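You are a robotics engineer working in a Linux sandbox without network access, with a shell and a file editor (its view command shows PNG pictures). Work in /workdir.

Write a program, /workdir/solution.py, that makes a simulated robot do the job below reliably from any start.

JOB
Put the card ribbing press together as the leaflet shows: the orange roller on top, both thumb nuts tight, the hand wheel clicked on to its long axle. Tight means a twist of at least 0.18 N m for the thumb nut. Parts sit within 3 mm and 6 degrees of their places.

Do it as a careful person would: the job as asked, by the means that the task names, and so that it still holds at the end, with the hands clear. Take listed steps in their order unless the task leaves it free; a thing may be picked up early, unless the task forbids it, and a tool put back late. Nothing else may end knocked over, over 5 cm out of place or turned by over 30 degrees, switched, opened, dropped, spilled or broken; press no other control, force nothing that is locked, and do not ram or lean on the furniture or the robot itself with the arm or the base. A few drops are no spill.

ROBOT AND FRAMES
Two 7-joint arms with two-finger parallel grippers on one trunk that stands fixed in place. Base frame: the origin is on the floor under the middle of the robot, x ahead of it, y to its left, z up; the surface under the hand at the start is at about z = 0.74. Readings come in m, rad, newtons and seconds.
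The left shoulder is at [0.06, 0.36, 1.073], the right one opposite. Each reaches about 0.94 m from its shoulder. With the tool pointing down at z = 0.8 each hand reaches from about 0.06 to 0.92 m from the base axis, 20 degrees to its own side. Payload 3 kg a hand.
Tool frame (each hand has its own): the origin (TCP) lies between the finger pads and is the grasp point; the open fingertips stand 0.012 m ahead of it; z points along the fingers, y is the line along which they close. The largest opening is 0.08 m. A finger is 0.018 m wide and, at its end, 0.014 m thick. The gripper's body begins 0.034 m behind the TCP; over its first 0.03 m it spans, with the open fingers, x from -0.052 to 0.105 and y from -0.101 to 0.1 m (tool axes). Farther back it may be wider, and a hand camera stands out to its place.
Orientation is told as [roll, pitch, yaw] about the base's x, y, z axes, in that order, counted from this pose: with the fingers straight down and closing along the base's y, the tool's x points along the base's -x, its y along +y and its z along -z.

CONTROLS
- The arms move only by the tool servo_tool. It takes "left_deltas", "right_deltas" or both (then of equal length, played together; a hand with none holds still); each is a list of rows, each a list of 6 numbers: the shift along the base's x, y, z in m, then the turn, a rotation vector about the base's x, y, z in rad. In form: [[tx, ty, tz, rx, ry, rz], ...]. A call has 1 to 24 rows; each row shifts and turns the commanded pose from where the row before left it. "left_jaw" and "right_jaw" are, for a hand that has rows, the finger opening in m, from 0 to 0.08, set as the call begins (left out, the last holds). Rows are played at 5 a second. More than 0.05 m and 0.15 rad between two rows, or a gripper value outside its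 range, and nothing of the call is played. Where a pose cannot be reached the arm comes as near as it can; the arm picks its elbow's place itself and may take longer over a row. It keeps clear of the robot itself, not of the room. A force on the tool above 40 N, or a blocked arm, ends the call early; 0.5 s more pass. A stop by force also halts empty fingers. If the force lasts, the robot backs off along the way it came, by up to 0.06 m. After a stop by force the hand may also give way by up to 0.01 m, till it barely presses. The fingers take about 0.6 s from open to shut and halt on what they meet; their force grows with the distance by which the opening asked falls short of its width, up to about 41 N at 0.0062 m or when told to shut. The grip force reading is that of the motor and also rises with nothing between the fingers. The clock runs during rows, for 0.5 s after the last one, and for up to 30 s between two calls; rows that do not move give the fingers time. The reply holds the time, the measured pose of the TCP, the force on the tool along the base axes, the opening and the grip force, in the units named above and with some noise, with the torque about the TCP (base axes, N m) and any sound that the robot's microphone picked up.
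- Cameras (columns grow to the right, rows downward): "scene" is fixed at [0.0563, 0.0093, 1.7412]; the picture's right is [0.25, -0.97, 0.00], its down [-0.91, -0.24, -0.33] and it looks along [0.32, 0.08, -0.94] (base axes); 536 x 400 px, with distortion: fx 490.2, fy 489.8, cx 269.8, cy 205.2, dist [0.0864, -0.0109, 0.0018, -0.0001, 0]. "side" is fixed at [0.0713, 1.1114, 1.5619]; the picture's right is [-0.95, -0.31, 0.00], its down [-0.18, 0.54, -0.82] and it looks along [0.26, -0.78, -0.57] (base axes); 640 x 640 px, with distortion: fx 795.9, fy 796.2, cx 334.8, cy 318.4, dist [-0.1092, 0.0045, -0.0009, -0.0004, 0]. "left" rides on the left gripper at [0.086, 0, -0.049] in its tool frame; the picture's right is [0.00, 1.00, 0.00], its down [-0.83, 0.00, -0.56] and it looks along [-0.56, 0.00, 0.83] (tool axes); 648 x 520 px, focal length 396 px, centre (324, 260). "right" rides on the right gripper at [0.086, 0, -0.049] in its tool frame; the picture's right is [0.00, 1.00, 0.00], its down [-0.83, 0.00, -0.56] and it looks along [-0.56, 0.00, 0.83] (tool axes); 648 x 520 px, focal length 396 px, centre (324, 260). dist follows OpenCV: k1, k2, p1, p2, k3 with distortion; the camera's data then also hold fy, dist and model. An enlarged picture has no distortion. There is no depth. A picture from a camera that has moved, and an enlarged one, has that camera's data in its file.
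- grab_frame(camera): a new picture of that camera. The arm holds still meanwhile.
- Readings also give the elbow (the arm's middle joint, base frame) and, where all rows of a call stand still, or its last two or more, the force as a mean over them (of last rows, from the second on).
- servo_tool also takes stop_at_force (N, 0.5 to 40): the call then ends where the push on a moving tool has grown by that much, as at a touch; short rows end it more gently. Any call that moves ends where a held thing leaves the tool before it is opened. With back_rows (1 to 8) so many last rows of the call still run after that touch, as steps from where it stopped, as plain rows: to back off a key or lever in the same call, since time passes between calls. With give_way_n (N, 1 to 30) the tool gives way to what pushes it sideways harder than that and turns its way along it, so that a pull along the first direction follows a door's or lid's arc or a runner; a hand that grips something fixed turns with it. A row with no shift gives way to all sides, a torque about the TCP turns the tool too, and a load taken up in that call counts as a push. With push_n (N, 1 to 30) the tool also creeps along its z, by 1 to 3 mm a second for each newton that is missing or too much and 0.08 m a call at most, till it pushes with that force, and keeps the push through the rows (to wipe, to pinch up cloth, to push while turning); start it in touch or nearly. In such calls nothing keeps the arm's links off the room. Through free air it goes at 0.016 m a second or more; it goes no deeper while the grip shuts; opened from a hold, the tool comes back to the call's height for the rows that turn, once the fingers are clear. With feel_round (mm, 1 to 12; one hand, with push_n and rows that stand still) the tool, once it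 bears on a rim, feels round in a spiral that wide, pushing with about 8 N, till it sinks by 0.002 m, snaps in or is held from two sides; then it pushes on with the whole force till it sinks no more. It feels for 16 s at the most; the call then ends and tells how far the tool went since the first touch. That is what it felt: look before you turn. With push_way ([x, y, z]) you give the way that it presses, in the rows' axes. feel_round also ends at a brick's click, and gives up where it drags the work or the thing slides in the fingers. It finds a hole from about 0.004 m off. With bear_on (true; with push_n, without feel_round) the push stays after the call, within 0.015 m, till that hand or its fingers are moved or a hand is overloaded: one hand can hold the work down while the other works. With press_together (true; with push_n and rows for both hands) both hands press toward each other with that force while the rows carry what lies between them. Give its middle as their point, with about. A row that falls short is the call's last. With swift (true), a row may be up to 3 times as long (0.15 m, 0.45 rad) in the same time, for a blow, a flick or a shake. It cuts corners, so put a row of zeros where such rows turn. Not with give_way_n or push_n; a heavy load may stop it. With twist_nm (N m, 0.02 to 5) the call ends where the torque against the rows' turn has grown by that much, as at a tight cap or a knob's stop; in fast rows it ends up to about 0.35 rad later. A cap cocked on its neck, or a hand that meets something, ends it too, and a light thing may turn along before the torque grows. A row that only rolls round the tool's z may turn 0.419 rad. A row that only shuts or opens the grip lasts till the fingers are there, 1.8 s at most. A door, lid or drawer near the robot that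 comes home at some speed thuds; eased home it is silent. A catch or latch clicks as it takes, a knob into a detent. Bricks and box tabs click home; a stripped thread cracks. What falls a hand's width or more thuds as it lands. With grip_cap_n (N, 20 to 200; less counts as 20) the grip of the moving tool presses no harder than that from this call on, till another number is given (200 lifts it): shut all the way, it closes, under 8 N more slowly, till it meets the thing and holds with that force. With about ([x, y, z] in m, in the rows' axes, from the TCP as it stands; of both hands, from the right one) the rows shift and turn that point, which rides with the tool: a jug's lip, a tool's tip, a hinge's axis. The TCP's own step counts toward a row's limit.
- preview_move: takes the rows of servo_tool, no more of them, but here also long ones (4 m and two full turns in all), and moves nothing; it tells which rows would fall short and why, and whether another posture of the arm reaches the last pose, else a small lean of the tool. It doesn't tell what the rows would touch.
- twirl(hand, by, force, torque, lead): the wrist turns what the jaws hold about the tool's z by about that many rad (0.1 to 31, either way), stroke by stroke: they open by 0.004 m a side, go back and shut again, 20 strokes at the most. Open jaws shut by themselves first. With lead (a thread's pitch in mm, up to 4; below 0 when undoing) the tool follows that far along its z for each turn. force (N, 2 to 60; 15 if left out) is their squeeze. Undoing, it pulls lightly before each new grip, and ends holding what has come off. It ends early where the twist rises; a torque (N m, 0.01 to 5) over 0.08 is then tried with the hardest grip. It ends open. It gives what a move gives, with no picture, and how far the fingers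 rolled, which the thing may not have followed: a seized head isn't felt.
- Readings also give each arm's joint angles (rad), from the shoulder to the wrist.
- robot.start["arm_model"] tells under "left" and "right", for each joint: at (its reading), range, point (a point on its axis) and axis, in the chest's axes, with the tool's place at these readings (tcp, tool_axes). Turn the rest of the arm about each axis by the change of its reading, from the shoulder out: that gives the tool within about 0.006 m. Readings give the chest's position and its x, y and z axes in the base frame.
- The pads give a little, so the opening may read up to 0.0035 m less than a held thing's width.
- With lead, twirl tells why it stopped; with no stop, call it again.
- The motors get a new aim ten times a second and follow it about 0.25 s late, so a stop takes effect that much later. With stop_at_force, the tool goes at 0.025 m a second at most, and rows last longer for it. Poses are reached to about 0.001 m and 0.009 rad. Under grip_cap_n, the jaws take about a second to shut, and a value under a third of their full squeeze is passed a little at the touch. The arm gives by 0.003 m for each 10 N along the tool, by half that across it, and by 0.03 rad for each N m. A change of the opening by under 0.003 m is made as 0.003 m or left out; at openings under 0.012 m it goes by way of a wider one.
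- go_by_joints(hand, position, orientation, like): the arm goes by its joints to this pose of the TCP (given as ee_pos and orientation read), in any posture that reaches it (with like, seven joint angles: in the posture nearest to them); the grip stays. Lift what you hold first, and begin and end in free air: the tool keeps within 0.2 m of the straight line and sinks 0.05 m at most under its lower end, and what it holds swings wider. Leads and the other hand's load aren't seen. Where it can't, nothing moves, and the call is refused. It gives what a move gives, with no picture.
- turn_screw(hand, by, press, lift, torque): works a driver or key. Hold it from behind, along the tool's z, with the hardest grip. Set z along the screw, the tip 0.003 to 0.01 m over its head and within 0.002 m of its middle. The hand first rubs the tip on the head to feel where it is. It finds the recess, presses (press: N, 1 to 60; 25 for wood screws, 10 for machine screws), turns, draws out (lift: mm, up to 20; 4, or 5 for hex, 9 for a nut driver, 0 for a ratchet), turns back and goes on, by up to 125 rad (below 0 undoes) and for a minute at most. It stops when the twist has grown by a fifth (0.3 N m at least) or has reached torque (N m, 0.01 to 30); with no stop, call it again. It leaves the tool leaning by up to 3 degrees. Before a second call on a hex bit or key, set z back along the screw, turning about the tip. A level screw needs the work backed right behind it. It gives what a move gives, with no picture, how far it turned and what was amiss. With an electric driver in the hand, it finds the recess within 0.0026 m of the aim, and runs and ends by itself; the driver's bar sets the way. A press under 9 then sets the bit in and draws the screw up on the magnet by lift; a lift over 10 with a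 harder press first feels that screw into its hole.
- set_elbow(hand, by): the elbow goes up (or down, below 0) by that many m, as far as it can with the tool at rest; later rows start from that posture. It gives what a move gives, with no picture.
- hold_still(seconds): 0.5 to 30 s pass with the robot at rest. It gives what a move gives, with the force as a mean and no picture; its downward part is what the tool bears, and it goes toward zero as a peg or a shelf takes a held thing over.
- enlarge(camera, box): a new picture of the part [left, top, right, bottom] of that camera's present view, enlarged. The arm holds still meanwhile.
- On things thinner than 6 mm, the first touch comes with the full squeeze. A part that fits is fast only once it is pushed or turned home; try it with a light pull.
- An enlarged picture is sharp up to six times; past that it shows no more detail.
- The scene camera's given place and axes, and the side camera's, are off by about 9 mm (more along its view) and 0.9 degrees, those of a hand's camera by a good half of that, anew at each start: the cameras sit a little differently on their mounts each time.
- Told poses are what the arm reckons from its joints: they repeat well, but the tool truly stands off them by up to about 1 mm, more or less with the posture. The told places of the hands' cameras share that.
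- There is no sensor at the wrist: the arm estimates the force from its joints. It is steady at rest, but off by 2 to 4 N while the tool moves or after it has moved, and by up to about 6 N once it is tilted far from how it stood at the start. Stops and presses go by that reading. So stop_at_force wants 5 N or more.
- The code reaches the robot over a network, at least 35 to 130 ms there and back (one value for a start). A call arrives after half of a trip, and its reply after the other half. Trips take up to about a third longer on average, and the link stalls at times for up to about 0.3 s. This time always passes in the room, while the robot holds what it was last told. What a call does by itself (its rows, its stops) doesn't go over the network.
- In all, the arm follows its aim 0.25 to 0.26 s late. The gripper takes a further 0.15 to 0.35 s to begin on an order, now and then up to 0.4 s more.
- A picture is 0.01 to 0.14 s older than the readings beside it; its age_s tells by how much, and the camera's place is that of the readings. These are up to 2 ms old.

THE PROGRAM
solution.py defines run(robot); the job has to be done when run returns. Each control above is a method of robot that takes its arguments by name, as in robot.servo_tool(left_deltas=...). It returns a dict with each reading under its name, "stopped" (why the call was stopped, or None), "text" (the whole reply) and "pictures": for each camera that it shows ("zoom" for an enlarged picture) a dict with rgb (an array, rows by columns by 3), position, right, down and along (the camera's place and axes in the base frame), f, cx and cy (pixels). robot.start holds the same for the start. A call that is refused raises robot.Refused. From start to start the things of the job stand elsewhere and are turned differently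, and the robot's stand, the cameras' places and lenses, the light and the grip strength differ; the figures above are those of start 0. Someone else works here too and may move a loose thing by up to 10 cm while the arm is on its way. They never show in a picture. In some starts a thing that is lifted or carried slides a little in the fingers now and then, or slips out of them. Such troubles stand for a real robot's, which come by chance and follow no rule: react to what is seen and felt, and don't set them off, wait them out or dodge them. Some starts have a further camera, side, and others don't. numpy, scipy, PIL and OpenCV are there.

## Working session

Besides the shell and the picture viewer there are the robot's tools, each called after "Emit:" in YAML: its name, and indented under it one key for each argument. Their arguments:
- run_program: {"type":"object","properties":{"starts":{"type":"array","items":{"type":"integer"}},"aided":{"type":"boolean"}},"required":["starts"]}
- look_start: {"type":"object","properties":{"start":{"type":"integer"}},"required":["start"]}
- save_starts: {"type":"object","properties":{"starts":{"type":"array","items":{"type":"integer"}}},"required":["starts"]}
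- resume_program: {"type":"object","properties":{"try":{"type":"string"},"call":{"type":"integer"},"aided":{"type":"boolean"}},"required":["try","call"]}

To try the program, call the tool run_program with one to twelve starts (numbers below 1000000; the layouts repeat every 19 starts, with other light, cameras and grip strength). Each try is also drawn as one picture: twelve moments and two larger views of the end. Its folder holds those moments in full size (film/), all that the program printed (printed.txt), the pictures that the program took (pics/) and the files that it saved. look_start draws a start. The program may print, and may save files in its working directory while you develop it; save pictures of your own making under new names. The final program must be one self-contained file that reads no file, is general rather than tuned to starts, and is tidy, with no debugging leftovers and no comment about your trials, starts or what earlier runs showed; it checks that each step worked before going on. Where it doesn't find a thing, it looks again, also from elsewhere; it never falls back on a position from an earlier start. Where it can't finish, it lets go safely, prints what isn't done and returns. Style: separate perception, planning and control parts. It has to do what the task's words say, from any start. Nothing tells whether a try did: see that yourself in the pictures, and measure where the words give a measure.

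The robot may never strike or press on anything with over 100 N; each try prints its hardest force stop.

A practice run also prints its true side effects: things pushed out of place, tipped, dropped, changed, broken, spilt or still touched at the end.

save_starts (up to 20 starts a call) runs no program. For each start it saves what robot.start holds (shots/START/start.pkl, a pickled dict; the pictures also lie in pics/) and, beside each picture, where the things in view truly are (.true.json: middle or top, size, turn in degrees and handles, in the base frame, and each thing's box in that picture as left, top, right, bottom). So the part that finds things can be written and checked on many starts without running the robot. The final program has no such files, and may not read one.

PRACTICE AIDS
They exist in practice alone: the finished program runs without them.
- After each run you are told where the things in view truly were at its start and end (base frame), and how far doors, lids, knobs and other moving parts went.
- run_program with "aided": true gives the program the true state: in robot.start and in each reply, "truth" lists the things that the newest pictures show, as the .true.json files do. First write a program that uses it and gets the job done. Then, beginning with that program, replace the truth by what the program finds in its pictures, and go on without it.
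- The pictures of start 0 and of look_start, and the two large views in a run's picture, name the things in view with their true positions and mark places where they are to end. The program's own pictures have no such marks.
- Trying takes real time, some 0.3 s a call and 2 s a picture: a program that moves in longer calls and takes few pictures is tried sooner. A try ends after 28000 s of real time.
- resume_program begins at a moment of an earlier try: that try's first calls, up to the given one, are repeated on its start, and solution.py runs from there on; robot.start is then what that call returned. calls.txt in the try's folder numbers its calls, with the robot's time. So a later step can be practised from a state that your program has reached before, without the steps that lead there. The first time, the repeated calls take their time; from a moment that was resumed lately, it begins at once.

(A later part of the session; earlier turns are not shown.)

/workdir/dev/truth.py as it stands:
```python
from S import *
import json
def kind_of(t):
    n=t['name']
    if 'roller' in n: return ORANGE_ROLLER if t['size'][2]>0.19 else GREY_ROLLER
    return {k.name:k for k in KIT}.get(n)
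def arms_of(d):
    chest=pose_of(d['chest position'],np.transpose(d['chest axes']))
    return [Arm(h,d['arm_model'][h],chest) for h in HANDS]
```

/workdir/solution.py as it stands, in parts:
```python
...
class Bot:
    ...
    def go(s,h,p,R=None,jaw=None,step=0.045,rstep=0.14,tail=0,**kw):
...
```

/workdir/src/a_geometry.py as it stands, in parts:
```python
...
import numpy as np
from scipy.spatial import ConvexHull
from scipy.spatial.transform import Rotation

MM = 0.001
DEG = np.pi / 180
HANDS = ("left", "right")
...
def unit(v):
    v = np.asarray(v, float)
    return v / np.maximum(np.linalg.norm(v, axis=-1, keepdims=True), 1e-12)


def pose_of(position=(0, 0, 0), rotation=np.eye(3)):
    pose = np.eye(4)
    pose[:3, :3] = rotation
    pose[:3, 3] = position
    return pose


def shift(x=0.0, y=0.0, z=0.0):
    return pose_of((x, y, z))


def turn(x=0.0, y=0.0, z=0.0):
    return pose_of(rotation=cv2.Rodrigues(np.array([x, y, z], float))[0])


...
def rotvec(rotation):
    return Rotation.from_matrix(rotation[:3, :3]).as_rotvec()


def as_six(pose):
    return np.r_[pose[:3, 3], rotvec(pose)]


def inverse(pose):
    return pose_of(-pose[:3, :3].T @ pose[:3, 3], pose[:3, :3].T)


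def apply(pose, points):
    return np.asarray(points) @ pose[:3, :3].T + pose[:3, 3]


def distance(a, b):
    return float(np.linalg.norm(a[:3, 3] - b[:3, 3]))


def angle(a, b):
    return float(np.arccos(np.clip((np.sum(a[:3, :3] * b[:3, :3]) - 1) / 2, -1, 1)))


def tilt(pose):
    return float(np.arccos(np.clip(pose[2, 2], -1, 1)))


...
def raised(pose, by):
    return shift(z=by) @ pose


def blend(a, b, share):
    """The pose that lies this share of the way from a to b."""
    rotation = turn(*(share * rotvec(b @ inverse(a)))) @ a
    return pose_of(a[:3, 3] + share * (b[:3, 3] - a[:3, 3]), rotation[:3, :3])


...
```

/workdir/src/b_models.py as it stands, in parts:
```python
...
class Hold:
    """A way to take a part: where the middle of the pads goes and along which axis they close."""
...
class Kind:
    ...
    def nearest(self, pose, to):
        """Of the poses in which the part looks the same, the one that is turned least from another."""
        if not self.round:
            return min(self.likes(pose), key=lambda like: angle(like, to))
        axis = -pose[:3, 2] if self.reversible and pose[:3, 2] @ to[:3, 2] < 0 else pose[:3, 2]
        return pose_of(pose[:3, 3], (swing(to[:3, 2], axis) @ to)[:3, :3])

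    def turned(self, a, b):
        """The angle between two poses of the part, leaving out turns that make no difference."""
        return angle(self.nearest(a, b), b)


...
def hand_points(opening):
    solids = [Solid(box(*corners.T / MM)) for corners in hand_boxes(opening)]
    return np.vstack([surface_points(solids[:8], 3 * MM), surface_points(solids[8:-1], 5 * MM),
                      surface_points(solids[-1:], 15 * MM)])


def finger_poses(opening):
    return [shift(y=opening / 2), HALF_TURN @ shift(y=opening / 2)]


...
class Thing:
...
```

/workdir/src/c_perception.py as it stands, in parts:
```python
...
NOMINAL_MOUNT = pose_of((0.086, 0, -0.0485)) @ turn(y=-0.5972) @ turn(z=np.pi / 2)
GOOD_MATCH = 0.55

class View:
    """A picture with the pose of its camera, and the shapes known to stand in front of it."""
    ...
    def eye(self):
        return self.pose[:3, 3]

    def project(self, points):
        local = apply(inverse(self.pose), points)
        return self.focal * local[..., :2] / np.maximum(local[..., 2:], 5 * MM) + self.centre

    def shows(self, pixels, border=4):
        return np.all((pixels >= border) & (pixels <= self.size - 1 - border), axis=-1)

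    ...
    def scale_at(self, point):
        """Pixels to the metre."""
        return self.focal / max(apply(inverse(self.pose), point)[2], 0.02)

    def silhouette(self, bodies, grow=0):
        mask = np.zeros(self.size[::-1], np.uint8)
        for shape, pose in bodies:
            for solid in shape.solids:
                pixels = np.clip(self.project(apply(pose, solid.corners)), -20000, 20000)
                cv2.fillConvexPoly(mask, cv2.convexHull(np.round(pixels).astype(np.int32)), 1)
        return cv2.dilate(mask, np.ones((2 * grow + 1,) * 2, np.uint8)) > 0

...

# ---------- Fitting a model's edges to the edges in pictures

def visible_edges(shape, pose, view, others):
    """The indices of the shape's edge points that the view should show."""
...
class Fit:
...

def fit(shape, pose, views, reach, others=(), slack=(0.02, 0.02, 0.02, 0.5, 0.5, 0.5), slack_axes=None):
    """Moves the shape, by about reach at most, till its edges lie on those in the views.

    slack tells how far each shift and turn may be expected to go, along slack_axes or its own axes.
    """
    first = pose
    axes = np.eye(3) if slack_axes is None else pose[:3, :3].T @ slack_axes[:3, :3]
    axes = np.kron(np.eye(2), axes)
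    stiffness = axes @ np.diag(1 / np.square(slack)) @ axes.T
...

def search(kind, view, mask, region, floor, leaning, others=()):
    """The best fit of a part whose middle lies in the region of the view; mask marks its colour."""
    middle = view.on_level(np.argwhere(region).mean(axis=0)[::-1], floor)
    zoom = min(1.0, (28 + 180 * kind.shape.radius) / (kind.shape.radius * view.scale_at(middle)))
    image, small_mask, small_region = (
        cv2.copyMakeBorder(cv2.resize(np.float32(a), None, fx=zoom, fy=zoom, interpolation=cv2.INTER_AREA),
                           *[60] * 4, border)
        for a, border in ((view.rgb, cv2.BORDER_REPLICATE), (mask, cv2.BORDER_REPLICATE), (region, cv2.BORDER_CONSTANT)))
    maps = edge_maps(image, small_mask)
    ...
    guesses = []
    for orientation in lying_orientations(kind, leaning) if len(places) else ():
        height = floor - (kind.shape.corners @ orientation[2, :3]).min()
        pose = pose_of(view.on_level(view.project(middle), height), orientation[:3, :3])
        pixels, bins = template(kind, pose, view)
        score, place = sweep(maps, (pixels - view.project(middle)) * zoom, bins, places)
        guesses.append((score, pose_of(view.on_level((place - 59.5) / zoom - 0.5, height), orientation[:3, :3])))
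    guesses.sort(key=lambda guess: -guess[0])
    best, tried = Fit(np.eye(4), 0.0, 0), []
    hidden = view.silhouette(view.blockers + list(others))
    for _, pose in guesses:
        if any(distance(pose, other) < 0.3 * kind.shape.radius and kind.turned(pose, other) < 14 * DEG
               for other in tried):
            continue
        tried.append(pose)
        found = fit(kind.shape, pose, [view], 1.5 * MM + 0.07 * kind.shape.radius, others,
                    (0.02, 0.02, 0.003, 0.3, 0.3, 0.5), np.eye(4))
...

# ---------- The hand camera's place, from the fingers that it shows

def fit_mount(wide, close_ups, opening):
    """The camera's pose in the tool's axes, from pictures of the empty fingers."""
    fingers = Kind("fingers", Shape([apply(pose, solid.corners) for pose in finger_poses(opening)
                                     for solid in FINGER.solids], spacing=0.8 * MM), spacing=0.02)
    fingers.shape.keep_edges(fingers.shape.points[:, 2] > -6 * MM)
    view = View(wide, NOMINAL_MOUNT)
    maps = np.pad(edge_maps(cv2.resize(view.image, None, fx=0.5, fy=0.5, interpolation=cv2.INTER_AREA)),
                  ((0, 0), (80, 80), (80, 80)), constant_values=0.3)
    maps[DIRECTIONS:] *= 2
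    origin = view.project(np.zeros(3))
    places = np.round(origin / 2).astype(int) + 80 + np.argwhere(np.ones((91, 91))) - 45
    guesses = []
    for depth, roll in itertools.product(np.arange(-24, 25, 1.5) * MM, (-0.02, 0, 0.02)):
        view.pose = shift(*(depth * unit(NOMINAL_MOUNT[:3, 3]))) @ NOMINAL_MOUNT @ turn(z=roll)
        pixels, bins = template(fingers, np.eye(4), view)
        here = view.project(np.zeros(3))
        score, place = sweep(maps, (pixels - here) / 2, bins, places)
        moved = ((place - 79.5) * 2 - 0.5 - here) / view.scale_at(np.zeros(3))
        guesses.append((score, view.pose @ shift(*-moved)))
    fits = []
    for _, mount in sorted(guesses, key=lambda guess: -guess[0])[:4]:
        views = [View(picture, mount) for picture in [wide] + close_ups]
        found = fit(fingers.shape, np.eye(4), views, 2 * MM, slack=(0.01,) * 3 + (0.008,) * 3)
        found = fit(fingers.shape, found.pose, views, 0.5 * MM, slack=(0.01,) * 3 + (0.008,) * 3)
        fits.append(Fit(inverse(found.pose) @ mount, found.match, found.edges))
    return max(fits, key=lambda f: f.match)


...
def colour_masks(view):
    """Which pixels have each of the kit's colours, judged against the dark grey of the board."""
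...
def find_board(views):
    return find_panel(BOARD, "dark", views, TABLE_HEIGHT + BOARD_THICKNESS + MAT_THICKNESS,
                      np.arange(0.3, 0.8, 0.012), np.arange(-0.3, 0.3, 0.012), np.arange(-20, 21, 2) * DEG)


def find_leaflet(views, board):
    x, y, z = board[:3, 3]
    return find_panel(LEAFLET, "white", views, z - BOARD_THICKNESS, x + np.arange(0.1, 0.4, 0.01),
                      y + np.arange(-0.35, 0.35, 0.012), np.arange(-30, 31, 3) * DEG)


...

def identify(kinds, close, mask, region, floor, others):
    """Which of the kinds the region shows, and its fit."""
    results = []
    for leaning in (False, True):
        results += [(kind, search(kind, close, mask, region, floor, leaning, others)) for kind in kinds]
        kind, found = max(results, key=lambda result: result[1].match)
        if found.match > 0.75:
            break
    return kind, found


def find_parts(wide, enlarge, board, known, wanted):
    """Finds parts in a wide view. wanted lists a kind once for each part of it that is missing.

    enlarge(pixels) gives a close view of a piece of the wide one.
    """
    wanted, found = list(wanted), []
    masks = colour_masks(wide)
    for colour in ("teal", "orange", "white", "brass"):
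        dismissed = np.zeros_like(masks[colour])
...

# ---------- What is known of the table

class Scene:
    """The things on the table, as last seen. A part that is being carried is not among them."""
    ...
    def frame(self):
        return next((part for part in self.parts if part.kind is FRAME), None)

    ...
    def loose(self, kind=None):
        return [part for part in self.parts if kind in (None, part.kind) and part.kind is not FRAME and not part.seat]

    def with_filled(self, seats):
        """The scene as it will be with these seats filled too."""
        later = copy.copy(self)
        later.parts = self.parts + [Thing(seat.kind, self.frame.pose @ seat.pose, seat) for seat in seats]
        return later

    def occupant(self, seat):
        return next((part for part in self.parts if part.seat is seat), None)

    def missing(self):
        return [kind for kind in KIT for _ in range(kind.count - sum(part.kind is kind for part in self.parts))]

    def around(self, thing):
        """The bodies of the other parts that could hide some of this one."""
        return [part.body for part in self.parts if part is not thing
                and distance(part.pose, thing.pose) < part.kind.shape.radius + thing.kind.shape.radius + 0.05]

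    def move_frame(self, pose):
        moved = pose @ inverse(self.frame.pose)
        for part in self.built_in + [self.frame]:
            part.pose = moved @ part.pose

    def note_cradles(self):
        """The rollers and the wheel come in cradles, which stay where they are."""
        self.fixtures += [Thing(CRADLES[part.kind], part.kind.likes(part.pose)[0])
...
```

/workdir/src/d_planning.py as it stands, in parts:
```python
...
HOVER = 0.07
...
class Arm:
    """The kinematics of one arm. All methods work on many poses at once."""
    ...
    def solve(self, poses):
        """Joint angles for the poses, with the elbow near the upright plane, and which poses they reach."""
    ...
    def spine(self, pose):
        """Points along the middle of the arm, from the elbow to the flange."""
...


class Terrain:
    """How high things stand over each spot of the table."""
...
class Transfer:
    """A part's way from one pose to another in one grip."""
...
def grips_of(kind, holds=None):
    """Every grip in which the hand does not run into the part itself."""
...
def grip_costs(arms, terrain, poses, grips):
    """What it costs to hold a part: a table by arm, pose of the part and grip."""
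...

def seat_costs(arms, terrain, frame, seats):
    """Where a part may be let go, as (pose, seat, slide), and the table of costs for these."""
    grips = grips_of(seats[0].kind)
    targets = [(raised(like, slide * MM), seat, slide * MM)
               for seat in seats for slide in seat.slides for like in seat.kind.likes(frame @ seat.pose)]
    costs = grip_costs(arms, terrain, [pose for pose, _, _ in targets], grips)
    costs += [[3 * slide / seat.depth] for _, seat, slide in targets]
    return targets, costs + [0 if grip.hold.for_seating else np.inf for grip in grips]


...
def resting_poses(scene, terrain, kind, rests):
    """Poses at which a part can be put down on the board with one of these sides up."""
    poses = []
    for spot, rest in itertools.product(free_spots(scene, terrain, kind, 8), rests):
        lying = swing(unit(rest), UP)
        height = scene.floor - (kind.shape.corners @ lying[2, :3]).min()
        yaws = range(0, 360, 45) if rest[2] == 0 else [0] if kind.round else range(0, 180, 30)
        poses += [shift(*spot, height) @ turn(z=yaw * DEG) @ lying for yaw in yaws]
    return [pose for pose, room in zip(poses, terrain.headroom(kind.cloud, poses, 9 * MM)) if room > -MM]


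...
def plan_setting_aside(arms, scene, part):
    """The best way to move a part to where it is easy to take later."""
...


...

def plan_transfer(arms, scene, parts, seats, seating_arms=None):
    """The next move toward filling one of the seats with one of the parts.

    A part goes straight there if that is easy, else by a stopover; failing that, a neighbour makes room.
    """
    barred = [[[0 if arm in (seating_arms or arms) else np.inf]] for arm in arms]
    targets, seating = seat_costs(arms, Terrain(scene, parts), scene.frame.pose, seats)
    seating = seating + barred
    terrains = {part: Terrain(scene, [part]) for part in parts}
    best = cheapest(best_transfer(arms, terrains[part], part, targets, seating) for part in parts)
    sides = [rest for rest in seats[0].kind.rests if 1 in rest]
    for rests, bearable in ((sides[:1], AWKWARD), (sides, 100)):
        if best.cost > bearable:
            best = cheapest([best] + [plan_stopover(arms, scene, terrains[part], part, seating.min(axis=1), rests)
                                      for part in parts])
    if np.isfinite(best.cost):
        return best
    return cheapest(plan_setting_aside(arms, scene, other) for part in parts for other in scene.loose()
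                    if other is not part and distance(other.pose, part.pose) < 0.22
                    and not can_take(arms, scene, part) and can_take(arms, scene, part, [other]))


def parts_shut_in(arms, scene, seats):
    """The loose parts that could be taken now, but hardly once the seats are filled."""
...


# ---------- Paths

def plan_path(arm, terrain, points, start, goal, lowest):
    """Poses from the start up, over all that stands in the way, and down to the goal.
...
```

View /workdir/view/m.png

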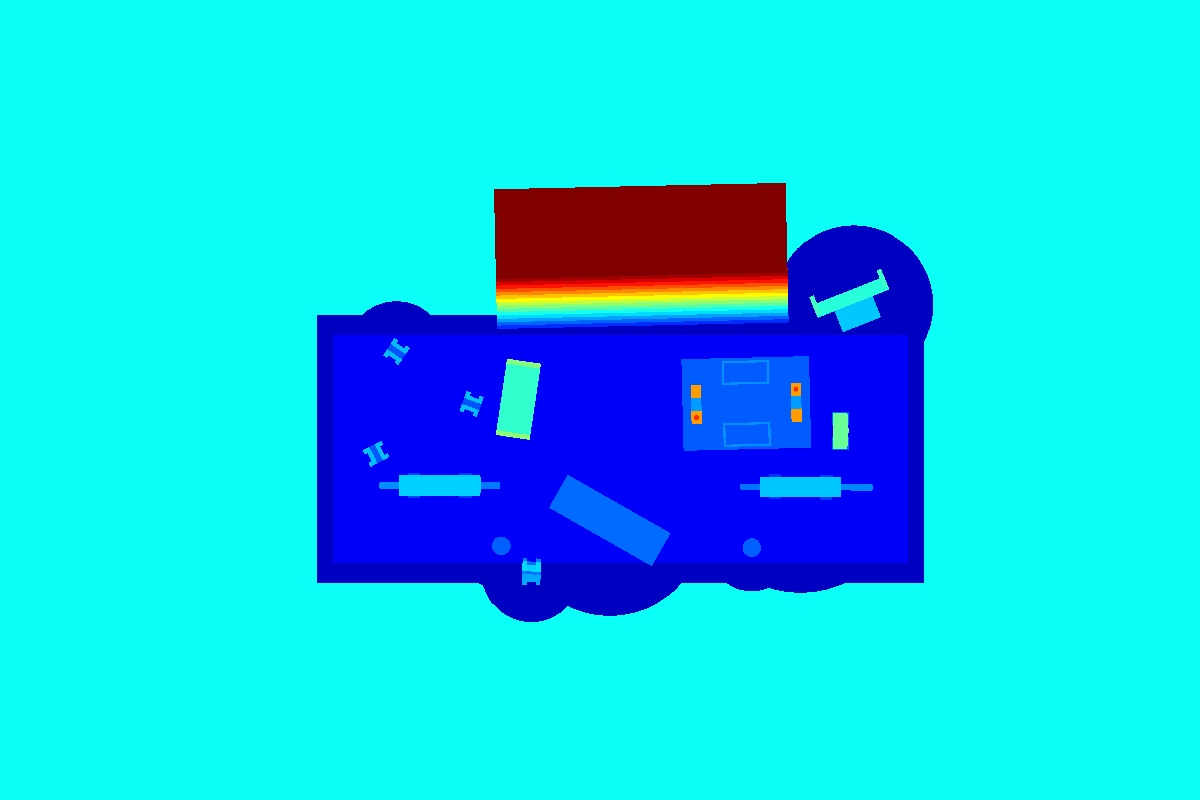

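```bash
cd /workdir; python - <<'E'
p='src/d_planning.py'; s=open(p).read()
s=s.replace("yaws = range(0, 360, 45) if rest[2] == 0 else","yaws = range(0, 360, 45) if abs(rest[2]) < 1 else")
s=s.replace("    sides = [rest for rest in seats[0].kind.rests if 1 in rest]\n","    sides = seats[0].kind.rests\n")
s=s.replace('''# ---------- Paths
''','''# ---------- Both hands at the frame, for the wheel

BRACING_HOLDS = tuple(Hold((x, 0, 4.5), (0, 1, 0), 56) for x in (-45, -25, 0))


def plan_brace(arm, scene, seat, other_arm, other_tool):
    """How to hold the press by its top plate while the other hand pushes the wheel on to this seat."""
    grips = grips_of(PLATE, BRACING_HOLDS)
    plate = scene.frame.pose @ turn(z=np.pi * (seat.pose[0, 3] < 0)) @ PLATE_SEATS[0].pose
    costs = grip_costs([arm], Terrain(scene), [plate], grips)[0, 0]
    other_spine = other_arm.spine(other_tool)
    other_hand = cKDTree(apply(other_tool, hand_points(WIDEST_OPENING)))
    for g in np.flatnonzero(np.isfinite(costs)):
        tool = plate @ grips[g].tool
        between_arms = cdist(arm.spine(tool), other_spine).min() - 0.16
        between_hands = other_hand.query(apply(tool, hand_points(grips[g].opening)[::5]))[0].min()
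        gap = min(between_arms, between_hands)
        costs[g] += grips[g].cost + (30 * max(0.09 - gap, 0) if gap > 0.03 else np.inf)
    g = costs.argmin()
    return Transfer(costs[g], arm, scene.frame, grips[g], plate)


def plan_wheel(arms, scene, seats):
    """Which of the seats the wheel should go to and which arm should push it on: (cost, seat, arm), best first."""
    finished = scene.with_filled(PLATFORM_SEATS + PLATE_SEATS + NUT_SEATS)
    finished.parts = [finished.frame] + finished.built_in
    options = []
    for seat, (pusher, holder) in itertools.product(seats, (arms, arms[::-1])):
        targets, seating = seat_costs([pusher], Terrain(finished), scene.frame.pose, [seat])
        t, g = np.unravel_index(seating[0].argmin(), seating[0].shape)
        brace = plan_brace(holder, finished, seat, pusher, targets[t][0] @ grips_of(WHEEL)[g].tool)
        options.append((seating[0, t, g] + brace.cost, seat, pusher))
    return sorted(options, key=lambda option: option[0])


# ---------- Paths
''')
s=s.replace('''    return targets, costs + [0 if grip.hold.for_seating else np.inf for grip in grips]
''','''    return targets, costs + [0 if fit_for_seating(seats[0].kind, grip) else np.inf for grip in grips]
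''')
s=s.replace('''def seat_costs(''','''def fit_for_seating(kind, grip):
    """The wheel needs a firm grip by a hand that leans away from the press; a nut, an upright hand."""
    if kind is WHEEL:
        return grip.cost == 0 and 0.2 < grip.tool[2, 2] < 0.75 and grip.tool[2, 0] < 0
    if kind is NUT:
        return grip.tool[2, 2] < -0.99
    return grip.hold.for_seating


def seat_costs(''')
open(p,'w').write(s)
p='src/a_geometry.py'; s=open(p).read()
s=s.replace("from scipy.spatial import ConvexHull\n","from scipy.spatial import ConvexHull, cKDTree\nfrom scipy.spatial.distance import cdist\n")
open(p,'w').write(s)

p='src/c_perception.py'; s=open(p).read()
a=s.index("    best, tried = Fit(np.eye(4), 0.0, 0), []"); b=s.index("# ---------- The hand camera's place")
s=s[:a]+'''    distinct = []
    for _, pose in guesses:
        if len(distinct) < 6 and not any(distance(pose, other) < 0.3 * kind.shape.radius
                                         and kind.turned(pose, other) < 14 * DEG for other in distinct):
            distinct.append(pose)
    return best_fit(try_guess(kind, pose, view, mask, others) for pose in distinct)


'''+s[b:]
s=s.replace('''def search(kind,''','''def try_guess(kind, pose, view, mask, others):
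    """Fits a lying part from a guess, and marks the fit down where the part's colour disagrees with it."""
    found = fit(kind.shape, pose, [view], 1.5 * MM + 0.07 * kind.shape.radius, others,
                (0.02, 0.02, 0.003, 0.3, 0.3, 0.5), np.eye(4))
    hidden = view.silhouette(view.blockers + list(others))
    inside = view.silhouette([(kind.shape, found.pose)])
    rim = view.silhouette([(kind.shape, found.pose)], round(4 * MM * view.scale_at(found.pose[:3, 3]))) & ~inside & ~hidden
    coloured = (mask & inside).sum() / max((inside & ~hidden).sum(), 0.5 * inside.sum(), 1)
    in_view = view.shows(view.project(apply(found.pose, kind.cloud))).mean()
    found.match *= min(1.0, coloured / 0.8) * (1 - 0.5 * (mask & rim).sum() / (rim.sum() + 1)) * min(1.0, in_view / 0.7)
    return found


def search(kind,''')
s=s.replace('''def fit(shape, pose,''','''def best_fit(fits):
    return max(fits, key=lambda found: found.match, default=Fit(np.eye(4), 0.0, 0))


def fit(shape, pose,''')
s=s.replace("    return max(fits, key=lambda f: f.match)\n","    return best_fit(fits)\n")
s=s.replace('''# ---------- What is known of the table
''','''def find_again(part, view, scene):
    """Finds a loose part near where it was last seen."""
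    mask, others = colour_masks(view)[part.kind.colour], scene.around(part)
    found = try_guess(part.kind, part.pose, view, mask, others)
    near = np.zeros(mask.shape, np.uint8)
    cv2.circle(near, tuple(map(int, view.project(part.position))), int(0.012 * view.scale_at(part.position)), 1, -1)
    if near.any() and (found.match < 0.7 or part.kind.colour == "brass"):
        found = best_fit([found, identify([part.kind], view, mask, near > 0, scene.floor, others)[1]])
    return found


# ---------- What is known of the table
''')
open(p,'w').write(s)
E
cat > src/e_control.py <<'E'


# ======================================================================================
# Control: one hand
# ======================================================================================

STILL = [0.0] * 6
TOUCH = 8  # newtons


class Setback(Exception):
    """A step went wrong in a way that a fresh look and another attempt may put right."""


class Link:
    """The robot's controls and its newest readings."""

    def __init__(self, robot):
        self.robot = robot
        self.reading = robot.start

    def __call__(self, control, **arguments):
        try:
            reply = getattr(self.robot, control)(**arguments)
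        except self.robot.Refused as refusal:
            raise Setback(f"{control} was refused: {refusal}") from refusal
        if "left_ee_pos" in reply:
            self.reading = reply
        return reply


def rows_along(path, pace):
    """Rows for servo_tool that follow the poses, starting and ending gently. Full pace is 1."""
    efforts = [max(distance(a, b) / 0.045, angle(a, b) / 0.14, 1e-6) / pace for a, b in zip(path, path[1:])]
    marks = np.r_[0, np.cumsum(efforts)]
    count = int(marks[-1]) + 2
    strides = np.minimum(np.minimum(np.arange(count), np.arange(count)[::-1]) + 1, 2)
    places = np.interp(np.r_[0, np.cumsum(strides)] / strides.sum() * marks[-1], marks, np.arange(len(path)))
    legs = np.minimum(places.astype(int), len(path) - 2)
    poses = [blend(path[leg], path[leg + 1], place - leg) for leg, place in zip(legs, places)]
    return [np.r_[b[:3, 3] - a[:3, 3], rotvec(b @ inverse(a))].tolist() for a, b in zip(poses, poses[1:])]


class Hand:
    def __init__(self, link, arm):
        self.link, self.arm, self.name = link, arm, arm.name
        self.side = np.sign(arm.points[0, 1])
        self.mount = NOMINAL_MOUNT
        self.load = None  # the part that it holds, with its pose in the tool's axes
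        self.grip = None

    def read(self, name):
        return np.array(self.link.reading[f"{self.name}_{name}"])

    @property
    def pose(self):
        return pose_of(self.read("ee_pos"), Rotation.from_euler("xyz", self.read("orientation")).as_matrix()) @ POINTING_DOWN

    @property
    def opening(self):
        return float(self.read("opening"))

    @property
    def points(self):
        """Points on the hand and on what it holds."""
        points = hand_points(round(self.opening, 2))
        return points if self.load is None else np.vstack([points, apply(self.load.pose, self.load.kind.cloud)])

    def play(self, rows, jaw=None, **options):
        """Plays rows and tells why they were stopped, if they were."""
        if jaw is not None:
            options[f"{self.name}_jaw"] = float(min(jaw, WIDEST_OPENING))
        for start in range(0, len(rows), 24):
            stopped = self.link("servo_tool", **{f"{self.name}_deltas": rows[start:start + 24]}, **options)["stopped"]
            if stopped:
                return stopped
        return None

    def move(self, *path, pace=0.5, jaw=None):
        """Moves through free air and comes to rest."""
        stopped = self.play(rows_along([self.pose, *path], pace) + [STILL], jaw)
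        if stopped:
            raise Setback(stopped)
        if distance(self.pose, path[-1]) > 6 * MM or angle(self.pose, path[-1]) > 3 * DEG:
            self.play(rows_along([self.pose, path[-1]], 0.3) + [STILL])
        if distance(self.pose, path[-1]) > 6 * MM:
            raise Setback(f"the {self.name} hand fell short")

    def feel(self, *path, force=TOUCH):
        """Moves slowly till the end or a touch, and tells how far from the end it stopped."""
        self.play(rows_along([self.pose, *path], 0.11), stop_at_force=force)
        return distance(self.pose, path[-1])

    def set_jaw(self, opening):
        self.play([STILL], jaw=opening)

    def has_between_pads(self, width):
        return width - 4.5 * MM < self.opening < width + 2 * MM

    def picture(self, box=None):
        if box is None:
            return self.link("grab_frame", camera=self.name)["pictures"][self.name]
        return self.link("enlarge", camera=self.name, box=[int(side) for side in box])["pictures"]["zoom"]

    def view(self, box=None):
        tool = self.pose
        return View(self.picture(box), tool @ self.mount, [(FINGER, tool @ pose) for pose in finger_poses(self.opening)])

    def view_of_pixels(self, pixels):
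        """An enlarged view that holds these pixels of the plain one."""
        low, high = np.clip([pixels.min(axis=0), pixels.max(axis=0)], 0, PICTURE_SIZE)
        half = np.clip(np.max((high - low + 30) * 1.15 / PICTURE_SIZE), 1 / 6, 1) * PICTURE_SIZE / 2
        middle = np.clip((low + high) / 2, half, PICTURE_SIZE - half)
        return self.view(np.r_[middle - half, middle + half])

    def view_of(self, points):
        local = apply(inverse(self.pose @ self.mount), points)
        return self.view_of_pixels(FOCAL_LENGTH * local[:, :2] / np.maximum(local[:, 2:], 0.01) + PICTURE_SIZE / 2)
E
cat > src/f_job.py <<'E'


# ======================================================================================
# Control: the job
# ======================================================================================

# Where the left and the right hand look over the board from: x and y from its middle.
LOOKOUTS = (((-0.04, 0.22), (-0.04, -0.22)), ((0.06, 0.38), (0.04, -0.04)), ((0.04, 0.04), (0.06, -0.38)),
            ((-0.12, 0.3), (-0.12, -0.3)))
NUT_PITCH = 1.0  # millimetres
NUT_TWIST = 0.3  # newton metres
ATTEMPTS = 6


class Fitter:
    """Puts the press together."""

    def __init__(self, robot):
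        self.link = Link(robot)
        chest = pose_of(robot.start["chest position"], Rotation.from_matrix(robot.start["chest axes"]).as_matrix().T)
        self.arms = [Arm(name, robot.start["arm_model"][name], chest) for name in HANDS]
        self.hands = {arm: Hand(self.link, arm) for arm in self.arms}
        self.scene = None

    def other(self, hand):
        return next(other for other in self.hands.values() if other is not hand)

    # ---------- Getting about

    def travel(self, hand, goal, jaw=None):
        path = plan_path(hand.arm, Terrain(self.scene), hand.points, hand.pose, goal, self.scene.floor + 0.075)
        hand.move(*path, pace=1.0 if hand.load is None else 0.8, jaw=jaw)

    def park(self, hand):
        goal = shift(0.27, hand.side * 0.72, 1.08) @ turn(z=hand.side) @ POINTING_DOWN
        if distance(hand.pose, goal) > 0.03:
            self.travel(hand, goal)
            if abs(hand.read("joint angles")[2]) > 0.5:
                self.link("go_by_joints", hand=hand.name, position=goal[:3, 3].tolist(), orientation=[0, 0, hand.side],
                          like=hand.arm.solve(goal[None])[0][0].tolist())

    # ---------- Looking

    def first_look(self):
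        """Learns how the cameras sit on the hands, and where the board and the leaflet are."""
        views = []
        for hand in self.hands.values():
            hand.move(raised(hand.pose, 1.15 - hand.pose[2, 3]), pace=1.0)
        for hand in sorted(self.hands.values(), key=lambda hand: hand.side * hand.pose[1, 3]):
            hand.move(shift(0.4, hand.side * 0.22, 1.25) @ turn(y=12 * DEG) @ POINTING_DOWN, pace=1.0, jaw=WIDEST_OPENING)
        for hand in self.hands.values():
            wide = hand.picture()
            found = fit_mount(wide, [hand.picture(box) for box in FINGER_BOXES], hand.opening)
            if found.match < 0.45:
                raise Setback(f"the {hand.name} camera does not show its fingers")
            hand.mount = found.pose
            views.append(View(wide, hand.pose @ hand.mount, [(FINGER, hand.pose @ p) for p in finger_poses(hand.opening)]))
        board = find_board(views)
        if board.match < 0.3:
            raise Setback("the board was not found")
        board = raised(board.pose, TABLE_HEIGHT + BOARD_THICKNESS - board.pose[2, 3])
        self.scene = Scene(board, find_leaflet(views, board).pose)

    def look_for_parts(self, hand, view):
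        self.scene.parts += find_parts(view, hand.view_of_pixels, self.scene.board, self.scene.parts, self.scene.missing())

    def survey(self):
        """Finds all loose parts anew, from as many places as it takes."""
        scene = self.scene
        scene.parts = [part for part in scene.parts if part not in scene.loose()]
        for places in LOOKOUTS:
            goals = {hand: shift(max(scene.board[0, 3] + x, 0.36), scene.board[1, 3] + y, scene.floor + 0.47)
                     @ turn(y=14 * DEG) @ POINTING_DOWN for hand, (x, y) in zip(self.hands.values(), places)}
            for hand in sorted(goals, key=lambda hand: hand.side * (hand.pose[1, 3] - goals[hand][1, 3])):
                self.travel(hand, goals[hand], jaw=WIDEST_OPENING)
            for hand in goals:
                self.look_for_parts(hand, hand.view())
            if not scene.missing():
                return

    def sight_frame(self, hand, views):
        """Brings the frame's pose up to date, as this hand sees it."""
        scene = self.scene
        others = scene.around(scene.frame)
        found = fit(FRAME.shape, scene.frame.pose, views, 4 * MM, others, (0.005, 0.005, 0.001, 0.003, 0.003, 0.05))
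        if found.match < 0.4:
            raise Setback("the frame is not where it was")
        scene.move_frame(found.pose)

    def sight_load(self, hand, view):
        """Brings up to date how the part lies in the hand; from then on it counts as blocking the view."""
        load = hand.load
        if not hand.has_between_pads(hand.grip.hold.width * MM):
            raise Setback(f"the {load.kind.name} slipped out")
        found = fit(load.kind.shape, hand.pose @ load.pose, [view], 2.5 * MM, (),
                    (0.002, 0.0005, 0.002, 0.01, 0.05, 0.01), hand.pose)
        if found.match < 0.35:
            raise Setback(f"the {load.kind.name} has shifted in the hand")
        load.pose = load.kind.nearest(inverse(hand.pose) @ found.pose, load.pose)
        view.blockers.append((load.kind.shape, found.pose))

    # ---------- Taking and leaving parts

    def reach_for(self, hand, transfer):
        """Brings the open fingers round the part, unless a close look finds that it lies otherwise than planned."""
        part, grip, scene = transfer.part, transfer.grip, self.scene

        def tool_at(height):
            tool = part.kind.nearest(part.pose, transfer.source) @ grip.tool
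            return shift(*height * unit(UP - tool[2, 1] * tool[:3, 1])) @ tool

        def as_planned():
            return distance(part.pose, transfer.source) < 6 * MM and part.kind.turned(part.pose, transfer.source) < 7 * DEG

        self.park(self.other(hand))
        self.travel(hand, tool_at(HOVER), jaw=grip.opening)
        above = hand.view()
        found = find_again(part, above, scene)
        if found.match < 0.45:
            raise Setback(f"the {part.kind.name} is not where it was")
        part.pose = found.pose
        if not as_planned():
            return False
        hand.move(tool_at(0.03))
        close = hand.view_of(apply(part.pose, part.kind.shape.corners))
        found = fit(part.kind.shape, part.pose, [above, close], 2 * MM, scene.around(part),
                    (0.005, 0.005, 0.002, 0.03, 0.03, 0.1), np.eye(4))
        if found.match < 0.45:
            return False
        part.pose = found.pose
        if hand.feel(tool_at(0.022), tool_at(0)) > 2.5 * MM:
            raise Setback(f"the hand met something on its way to the {part.kind.name}")
        return True

    def take(self, planner):
        """Takes up a part as the planner proposes, and gives the hand and the plan."""
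        for _ in range(4):
            transfer = planner()
            if not np.isfinite(transfer.cost):
                raise Setback("there is no way to take the part")
            hand, part, grip = self.hands[transfer.arm], transfer.part, transfer.grip
            if self.reach_for(hand, transfer):
                break
        else:
            raise Setback(f"the {part.kind.name} could not be made out")
        hand.set_jaw(0)
        if not hand.has_between_pads(grip.hold.width * MM):
            raise Setback(f"the fingers missed the {part.kind.name}")
        self.scene.parts.remove(part)
        hand.load, hand.grip = Thing(part.kind, inverse(grip.tool)), grip
        hand.move(raised(hand.pose, 0.025), pace=0.2)
        self.sight_load(hand, hand.view())
        return hand, transfer

    def let_go(self, hand, slide=0.0):
        """Opens the fingers a little and gives the part, which is back in the scene."""
        part = Thing(hand.load.kind, raised(hand.pose @ hand.load.pose, -slide))
        hand.set_jaw(hand.grip.opening)
        hand.load = None
        self.scene.parts.append(part)
        return part

    def put_down(self, hand, target):
        self.travel(hand, raised(target, 0.03) @ inverse(hand.load.pose))
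        self.sight_load(hand, hand.view())
        tool = target @ inverse(hand.load.pose)
        hand.feel(raised(tool, 0.02), raised(tool, -MM))
        self.let_go(hand)
        hand.move(raised(hand.pose, HOVER), pace=0.3)

    def bring(self, seats, seating_arms=None):
        """Gets a part for one of the seats into a hand, in a grip that can seat it."""
        def planner():
            parts = self.scene.loose(seats[0].kind)
            if not parts:
                raise Setback(f"no {seats[0].kind.name} was found")
            return plan_transfer(self.arms, self.scene, parts, seats, seating_arms)

        for _ in range(5):
            hand, transfer = self.take(planner)
            if transfer.seat:
                return hand, transfer
            self.put_down(hand, transfer.target)
        raise Setback(f"the {seats[0].kind.name} could not be turned the right way up")

    # ---------- Building parts in

    def line_up(self, hand, tool_at, gap):
        """Brings the part to this gap from its place, by sight. tool_at gives the tool's pose for a gap."""
        views = []
        for way, extra in ((self.travel, 0.045), (Hand.move, 0.0)):
            way(hand, tool_at(gap + extra))
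            views.append(hand.view())
            self.sight_load(hand, views[-1])
            self.sight_frame(hand, views)

    def lower_in(self, hand, transfer, short=2.5 * MM):
        """Lowers the part into the frame, to no more than short above the place where it is let go."""
        place = inverse(self.scene.frame.pose) @ transfer.target
        entry = transfer.seat.depth - transfer.slide

        def tool_at(gap):
            return raised(self.scene.frame.pose @ place, gap) @ inverse(hand.load.pose)

        for _ in range(3):
            self.line_up(hand, tool_at, entry + 8 * MM)
            if hand.feel(tool_at(entry + 3 * MM), tool_at(-0.5 * MM)) < short:
                return
        raise Setback(f"the {hand.load.kind.name} does not go in")

    def confirm(self, hand, part, seat):
        """Looks whether the part sits in its seat."""
        scene = self.scene
        view = hand.view()
        self.sight_frame(hand, [view])
        place = scene.frame.pose @ seat.pose
        found = fit(part.kind.shape, place, [view], 3 * MM, scene.around(part), (0.003,) * 3 + (0.03,) * 3)
        part.pose = found.pose
        if found.match < 0.4 or distance(found.pose, place) > 3 * MM or part.kind.turned(found.pose, place) > 5 * DEG:
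            raise Setback(f"the {part.kind.name} does not sit right")
        part.seat = seat

    def build_in(self, seats):
        hand, transfer = self.bring(seats)
        self.lower_in(hand, transfer)
        part = self.let_go(hand, transfer.slide)
        hand.move(raised(hand.pose, 0.06), pace=0.3)
        self.confirm(hand, part, transfer.seat)

    def build_in_orange_roller(self, seats):
        """Its long axle goes to the end of the frame where the wheel can best be pushed on."""
        _, wheel_seat, _ = plan_wheel(self.arms, self.scene, WHEEL_SEATS)[0]
        self.build_in([seats[WHEEL_SEATS.index(wheel_seat)]])

    def screw_on(self, seats):
        hand, transfer = self.bring(seats)
        self.lower_in(hand, transfer, short=8 * MM)
        for _ in range(4):
            reply = self.link("twirl", hand=hand.name, by=31, lead=NUT_PITCH, torque=NUT_TWIST)
            print(reply["text"])
            if reply["stopped"]:
                break
        part = self.let_go(hand)
        hand.move(raised(hand.pose, 0.06), pace=0.3)
        self.confirm(hand, part, transfer.seat)

    def push_on(self, seats):
        scene = self.scene
        seats = [seat for seat, roller in zip(WHEEL_SEATS, ORANGE_ROLLER_SEATS) if scene.occupant(roller)]
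        _, seat, arm = plan_wheel(self.arms, scene, seats)[0]
        hand, transfer = self.bring(seats, [arm])
        helper = self.other(hand)
        place = inverse(scene.frame.pose) @ transfer.target

        def tool_at(gap):
            return scene.frame.pose @ place @ shift(z=gap) @ inverse(hand.load.pose)

        self.travel(hand, tool_at(seat.depth + 0.05))
        brace = plan_brace(helper.arm, scene, seat, hand.arm, tool_at(0))
        if not np.isfinite(brace.cost):
            raise Setback("there is no way to hold the press")
        hold = inverse(scene.frame.pose) @ brace.source @ brace.grip.tool
        self.travel(helper, raised(scene.frame.pose @ hold, 0.06), jaw=brace.grip.opening)
        self.sight_frame(helper, [helper.view()])
        helper.feel(raised(scene.frame.pose @ hold, 0.03), scene.frame.pose @ hold)
        helper.set_jaw(0)
        self.line_up(hand, tool_at, seat.depth + 8 * MM)
        hand.feel(tool_at(seat.depth + 3 * MM), tool_at(-0.004))
        print(self.link.reading["text"])
        hand.feel(tool_at(-0.016), force=28)
        print(self.link.reading["text"])
        hand.feel(hand.pose @ hand.load.pose @ shift(z=0.012) @ inverse(hand.load.pose))
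        print(self.link.reading["text"])
        part = self.let_go(hand)
        helper.set_jaw(brace.grip.opening)
        helper.move(raised(helper.pose, 0.06), pace=0.3)
        self.park(helper)
        hand.move(raised(hand.pose, 0.06), pace=0.3)
        self.confirm(hand, part, seat)

    # ---------- The whole job

    def make_room(self, seats):
        """Moves away the loose parts that filling the seats would shut in."""
        for part in parts_shut_in(self.arms, self.scene, seats):
            hand, transfer = self.take(lambda: plan_setting_aside(self.arms, self.scene.with_filled(seats), part))
            self.put_down(hand, transfer.target)

    def recover(self):
        for hand in self.hands.values():
            if hand.load:
                self.let_go(hand)
            if hand.pose[2, 3] < 0.95:
                hand.move(raised(hand.pose, 0.06), pace=0.3, jaw=hand.opening + 0.01)
        self.survey()

    def steps(self):
        return ((LOWER_BLOCK_SEATS, 2, self.build_in), (GREY_ROLLER_SEATS, 1, self.build_in),
                (PLATFORM_SEATS, 2, self.build_in), (UPPER_BLOCK_SEATS, 2, self.build_in),
                (ORANGE_ROLLER_SEATS, 1, self.build_in_orange_roller), (PLATE_SEATS, 1, self.build_in),
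                (NUT_SEATS, 2, self.screw_on), (WHEEL_SEATS, 1, self.push_on))

    def assemble(self):
        if self.scene is None:
            self.first_look()
            self.survey()
            self.scene.note_cradles()
        for seats, count, action in self.steps():
            setbacks = 0
            while sum(part.seat in seats for part in self.scene.parts) < count:
                try:
                    self.make_room(seats)
                    action([seat for seat in seats if not self.scene.occupant(seat)])
                except Setback as setback:
                    print(f"Setback: {setback}")
                    setbacks += 1
                    if setbacks == ATTEMPTS:
                        raise
                    self.recover()
        for hand in self.hands.values():
            self.park(hand)


def run(robot):
    fitter = Fitter(robot)
    try:
        fitter.assemble()
    except Setback as setback:
        print(f"Not finished: {setback}")
E
sed -i 's/^GOOD_MATCH = 0.55/PICTURE_SIZE = np.array([648, 520])\nFOCAL_LENGTH = 396\nFINGER_BOXES = ((0, 335, 230, 520), (418, 335, 648, 520))\nGOOD_MATCH = 0.55/' src/c_perception.py
cat > dev/tail.py <<'E'


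# ---- dev tail
import pickle as _pk, sys as _sys, time as _tm, traceback as _tb, base64 as _b64
np.set_printoptions(suppress=True,linewidth=200,precision=2)
_L=dict(calls=[],views=[],states=[]); _txt=open('dev.txt','w'); _F=[None]
_SEATS=LOWER_BLOCK_SEATS+GREY_ROLLER_SEATS+PLATFORM_SEATS+UPPER_BLOCK_SEATS+ORANGE_ROLLER_SEATS+PLATE_SEATS+NUT_SEATS+WHEEL_SEATS
_KINDS=list(KIT)+[BOARD,LEAFLET_SPACE,ROLLER_CRADLE,WHEEL_CRADLE]
def _log(*a):
    t=_F[0].link.reading.get('time',0) if _F[0] else 0
    _txt.write(f'[{len(_L["calls"])} {t:.0f}s] '+' '.join(str(x) for x in a)+'\n'); _txt.flush()
_print=print
def print(*a): _log('PRINT',*a); _print(*[str(x)[:160] for x in a])
def _th(t): return (_KINDS.index(t.kind),t.pose.tolist(),_SEATS.index(t.seat) if t.seat else None)
def _un(t): return Thing(_KINDS[t[0]],np.array(t[1]),None if t[2] is None else _SEATS[t[2]])
def _state(f):
    s=f.scene
    return dict(call=len(_L['calls']),model=_L['model'],hands=[(h.mount.tolist(),h.load and _th(h.load),h.load and grips_of(h.load.kind).index(h.grip)) for h in f.hands.values()],
        scene=s and (s.board.tolist(),[_th(t) for t in s.fixtures],[_th(t) for t in s.parts]))
def _restore(f,st):
    for h,(m,l,g) in zip(f.hands.values(),st['hands']):
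        h.mount=np.array(m); h.load=l and _un(l); h.grip=l and grips_of(h.load.kind)[g]
    b,fx,ps=st['scene']; f.scene=Scene(np.array(b),np.eye(4)); f.scene.fixtures=[_un(t) for t in fx]; f.scene.parts=[_un(t) for t in ps]
_call=Link.__call__
def _call2(self,control,**a):
    _L['states'].append(_state(_F[0]))
    r=_call(self,control,**a)
    _L['calls'].append((control,a,{k:v for k,v in r.items() if k!='pictures'},[{k:v for k,v in p.items() if k!='rgb'} for p in (r.get('pictures') or {}).values()]))
    if r.get('stopped'): _log('  stopped:',r['stopped'][:200])
    return r
Link.__call__=_call2
_view=Hand.view
def _view2(self,box=None):
    v=_view(self,box); v.call=len(_L['calls']); v.truth=_L['calls'][-1][2].get('truth')
    _L['views'].append(dict(call=v.call,hand=self.name,tool=self.pose,pose=v.pose,opening=self.opening)); return v
Hand.view=_view2
def _wrap(owner,name,show):
    f=getattr(owner,name) if not isinstance(owner,dict) else owner[name]
    def g(*a,**k):
        t=_tm.process_time(); r=f(*a,**k); m=show(r,_sys._getframe(1).f_code.co_name,*a,**k)
        if m: _log(name,m,f'({_tm.process_time()-t:.1f}s)')
        return r
    owner.__setitem__(name,g) if isinstance(owner,dict) else setattr(owner,name,g)
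def _err(kind,pose,view):
    T=[t for t in getattr(view,'truth',None) or [] if t['name'].split()[-1]==kind.name.split()[-1]]
    if not T: return ''
    mid=apply(pose,(kind.shape.low+kind.shape.high)/2); t=min(T,key=lambda t:np.linalg.norm(mid-t['centre']))
    return f"err {(mid-t['centre'])*1000} tilt {tilt(pose)/DEG:.1f}/{t['tilt']}"
def _draw(view,shape,pose,others):
    if not hasattr(view,'call'): return
    if not hasattr(view,'drawn'): view.drawn=view.rgb[:,:,::-1].copy(); view.n=0
    col=[(0,0,255),(255,0,255),(0,255,0),(255,0,0)][view.n%4]; view.n+=1
    for p in view.project(apply(pose,shape.points[visible_edges(shape,pose,view,others)])): cv2.circle(view.drawn,(int(p[0]*16),int(p[1]*16)),14,col,-1,cv2.LINE_AA,4)
    cv2.imwrite(f'o{view.call:03d}.jpg',view.drawn[::-1,::-1])
def _showfit(r,who,shape,pose,views,reach,others=(),*a,**k):
    kind=[x for x in KIT if x.shape is shape]
    if who in('try_guess','<genexpr>','<listcomp>') or not kind: return
    _draw(views[-1],shape,r.pose,others)
    return f"{who} {kind[0].name} m={r.match:.2f} n={r.edges} moved {as_six(inverse(pose)@kind[0].nearest(r.pose,pose))*1000} {_err(kind[0],r.pose,views[-1])}"
_G=globals()
_wrap(_G,'fit',_showfit)
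_wrap(_G,'identify',lambda r,w,kinds,close,*a,**k:(w=='find_parts' and _draw(close,r[0].shape,r[1].pose,()),f"{r[0].name} m={r[1].match:.2f} at {r[1].pose[:3,3]*1000} {_err(r[0],r[1].pose,close)}")[1])
_wrap(_G,'find_again',lambda r,w,p,v,s:(_draw(v,p.kind.shape,r.pose,()),f"{p.kind.name} m={r.match:.2f} moved {distance(r.pose,p.pose)*1000:.1f} {p.kind.turned(r.pose,p.pose)/DEG:.1f} {_err(p.kind,r.pose,v)}")[1])
_showtr=lambda t,*a,**k:'NONE' if not np.isfinite(t.cost) else f"{t.part.kind.name} {t.cost:.1f} {t.arm.name} hold {t.grip.hold.point} gc {t.grip.cost:.1f} tilt {180-tilt(t.source@t.grip.tool)/DEG:.0f} "+('' if t.target is None else f"{180-tilt(t.target@t.grip.tool)/DEG:.0f} slide {t.slide*1000:.0f} {'' if t.seat else 'STOPOVER'}")
_wrap(_G,'plan_transfer',_showtr); _wrap(_G,'plan_brace',_showtr)
_wrap(Hand,'feel',lambda r,w,h,*p,**k:f"{w} short {r*1000:.1f} off {as_six(inverse(p[-1])@h.pose)*1000} F {h.read('wrist_force')}")
_wrap(Hand,'set_jaw',lambda r,w,h,o:f"{o*1000:.0f} -> {h.opening*1000:.1f} q {h.read('joint angles')} ik {h.arm.solve(h.pose[None])[0][0]}" if o==0 else None)
_init=Fitter.__init__
def _init2(self,robot):
    if _RESUME: robot.start['arm_model']=_RESUME['model']
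    _L['model']=robot.start['arm_model']; _init(self,robot); _F[0]=self
    if _RESUME: _restore(self,_RESUME)
Fitter.__init__=_init2
_run=run
def run(robot):
    if _RESUME and 'left_ee_pos' not in robot.start: robot.start.update(robot.hold_still(seconds=0.5))
    try: (_EXPERIMENT or _run)(robot)
    except Exception: _log(_tb.format_exc()); _print(_tb.format_exc()[-600:])
    finally: _log('END'); _pk.dump(_L,open('log.pkl','wb'))
_EXPERIMENT=None
E
cat > dev/build.py <<'E'
"""build.py [final] | [resume RUN CALL] [extra.py]"""
import glob,sys,pickle
a=sys.argv[1:]
s=''.join(open(f).read() for f in sorted(glob.glob('/workdir/src/[a-y]_*.py')))
if a[:1]!=['final']:
    s+=open('/workdir/dev/tail.py').read()
    st=None
    if a[:1]==['resume']:
        st=[x for x in pickle.load(open(f'/workdir/runs/{a[1]}/log.pkl','rb'))['states'] if x['call']==int(a[2])][-1]; a=a[3:]
    s+=f'_RESUME={st!r}\n'
    for f in a: s+=open(f).read() if f.endswith('.py') else f+'\n'
compile(s,'solution.py','exec'); open('/workdir/solution.py','w').write(s)
E
python dev/t_plan.py 12 | grep -E "platform|wheel"; cat > dev/t_wheel.py <<'E'
from truth import *
d=pickle.load(open('shots/0/start.pkl','rb')); arms=arms_of(d)
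SC=pickle.load(open('dev/scenes.pkl','rb'))
K={k.name:k for k in KIT}
for s in SC:
    board,leaf,parts=SC[s]
    sc=Scene(board,leaf); sc.parts=[Thing(K[n],p) for n,p in parts]; sc.note_cradles(); t=time.time()
    print(s,[(round(c,1),(sc.frame.pose@x.pose)[:2,2],a.name) for c,x,a in plan_wheel(arms,sc,WHEEL_SEATS)],round(time.time()-t,1))
E
python dev/t_wheel.py
```

```text
  feed platform  0.3 right hold (54.2, -8, 26.5) tilt 1 0 slide 0  0.4s
  feed platform  3.9 right hold (54.2, 8, 26.5) tilt 3 3 slide 0 STOPOVER [0.56 0.11 0.77] 10.8s
  feed platform  1.6 left  hold (54.2, -8, 26.5) tilt 42 30 slide 0  0.3s
  NO PLAN hand wheel
3 [(np.float64(inf), array([0.29, 0.96]), 'left'), (np.float64(inf), array([0.29, 0.96]), 'right'), (np.float64(inf), array([-0.29, -0.96]), 'left'), (np.float64(inf), array([-0.29, -0.96]), 'right')] 2.1
4 [(np.float64(inf), array([0.05, 1.  ]), 'left'), (np.float64(inf), array([0.05, 1.  ]), 'right'), (np.float64(inf), array([-0.05, -1.  ]), 'left'), (np.float64(inf), array([-0.05, -1.  ]), 'right')] 1.7
5 [(np.float64(inf), array([ 1.  , -0.04]), 'left'), (np.float64(inf), array([ 1.  , -0.04]), 'right'), (np.float64(inf), array([-1.  ,  0.04]), 'left'), (np.float64(inf), array([-1.  ,  0.04]), 'right')] 2.1
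7 [(np.float64(inf), array([0.12, 0.99]), 'left'), (np.float64(inf), array([0.12, 0.99]), 'right'), (np.float64(inf), array([-0.12, -0.99]), 'left'), (np.float64(inf), array([-0.12, -0.99]), 'right')] 1.5
8 [(np.float64(inf), array([0.18, 0.98]), 'left'), (np.float64(inf), array([0.18, 0.98]), 'right'), (np.float64(inf), array([-0.18, -0.98]), 'left'), (np.float64(inf), array([-0.18, -0.98]), 'right')] 1.5
10 [(np.float64(inf), array([0.27, 0.96]), 'left'), (np.float64(inf), array([0.27, 0.96]), 'right'), (np.float64(inf), array([-0.27, -0.96]), 'left'), (np.float64(inf), array([-0.27, -0.96]), 'right')] 1.8
12 [(np.float64(inf), array([-0.02,  1.  ]), 'left'), (np.float64(inf), array([-0.02,  1.  ]), 'right'), (np.float64(inf), array([ 0.02, -1.  ]), 'left'), (np.float64(inf), array([ 0.02, -1.  ]), 'right')] 1.6
13 [(np.float64(inf), array([0.99, 0.14]), 'left'), (np.float64(inf), array([0.99, 0.14]), 'right'), (np.float64(inf), array([-0.99, -0.14]), 'left'), (np.float64(inf), array([-0.99, -0.14]), 'right')] 2.3
16 [(np.float64(inf), array([0.99, 0.14]), 'left'), (np.float64(inf), array([0.99, 0.14]), 'right'), (np.float64(inf), array([-0.99, -0.14]), 'left'), (np.float64(inf), array([-0.99, -0.14]), 'right')] 2.1
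17 [(np.float64(inf), array([-0.34,  0.94]), 'left'), (np.float64(inf), array([-0.34,  0.94]), 'right'), (np.float64(inf), array([ 0.34, -0.94]), 'left'), (np.float64(inf), array([ 0.34, -0.94]), 'right')] 1.8
```

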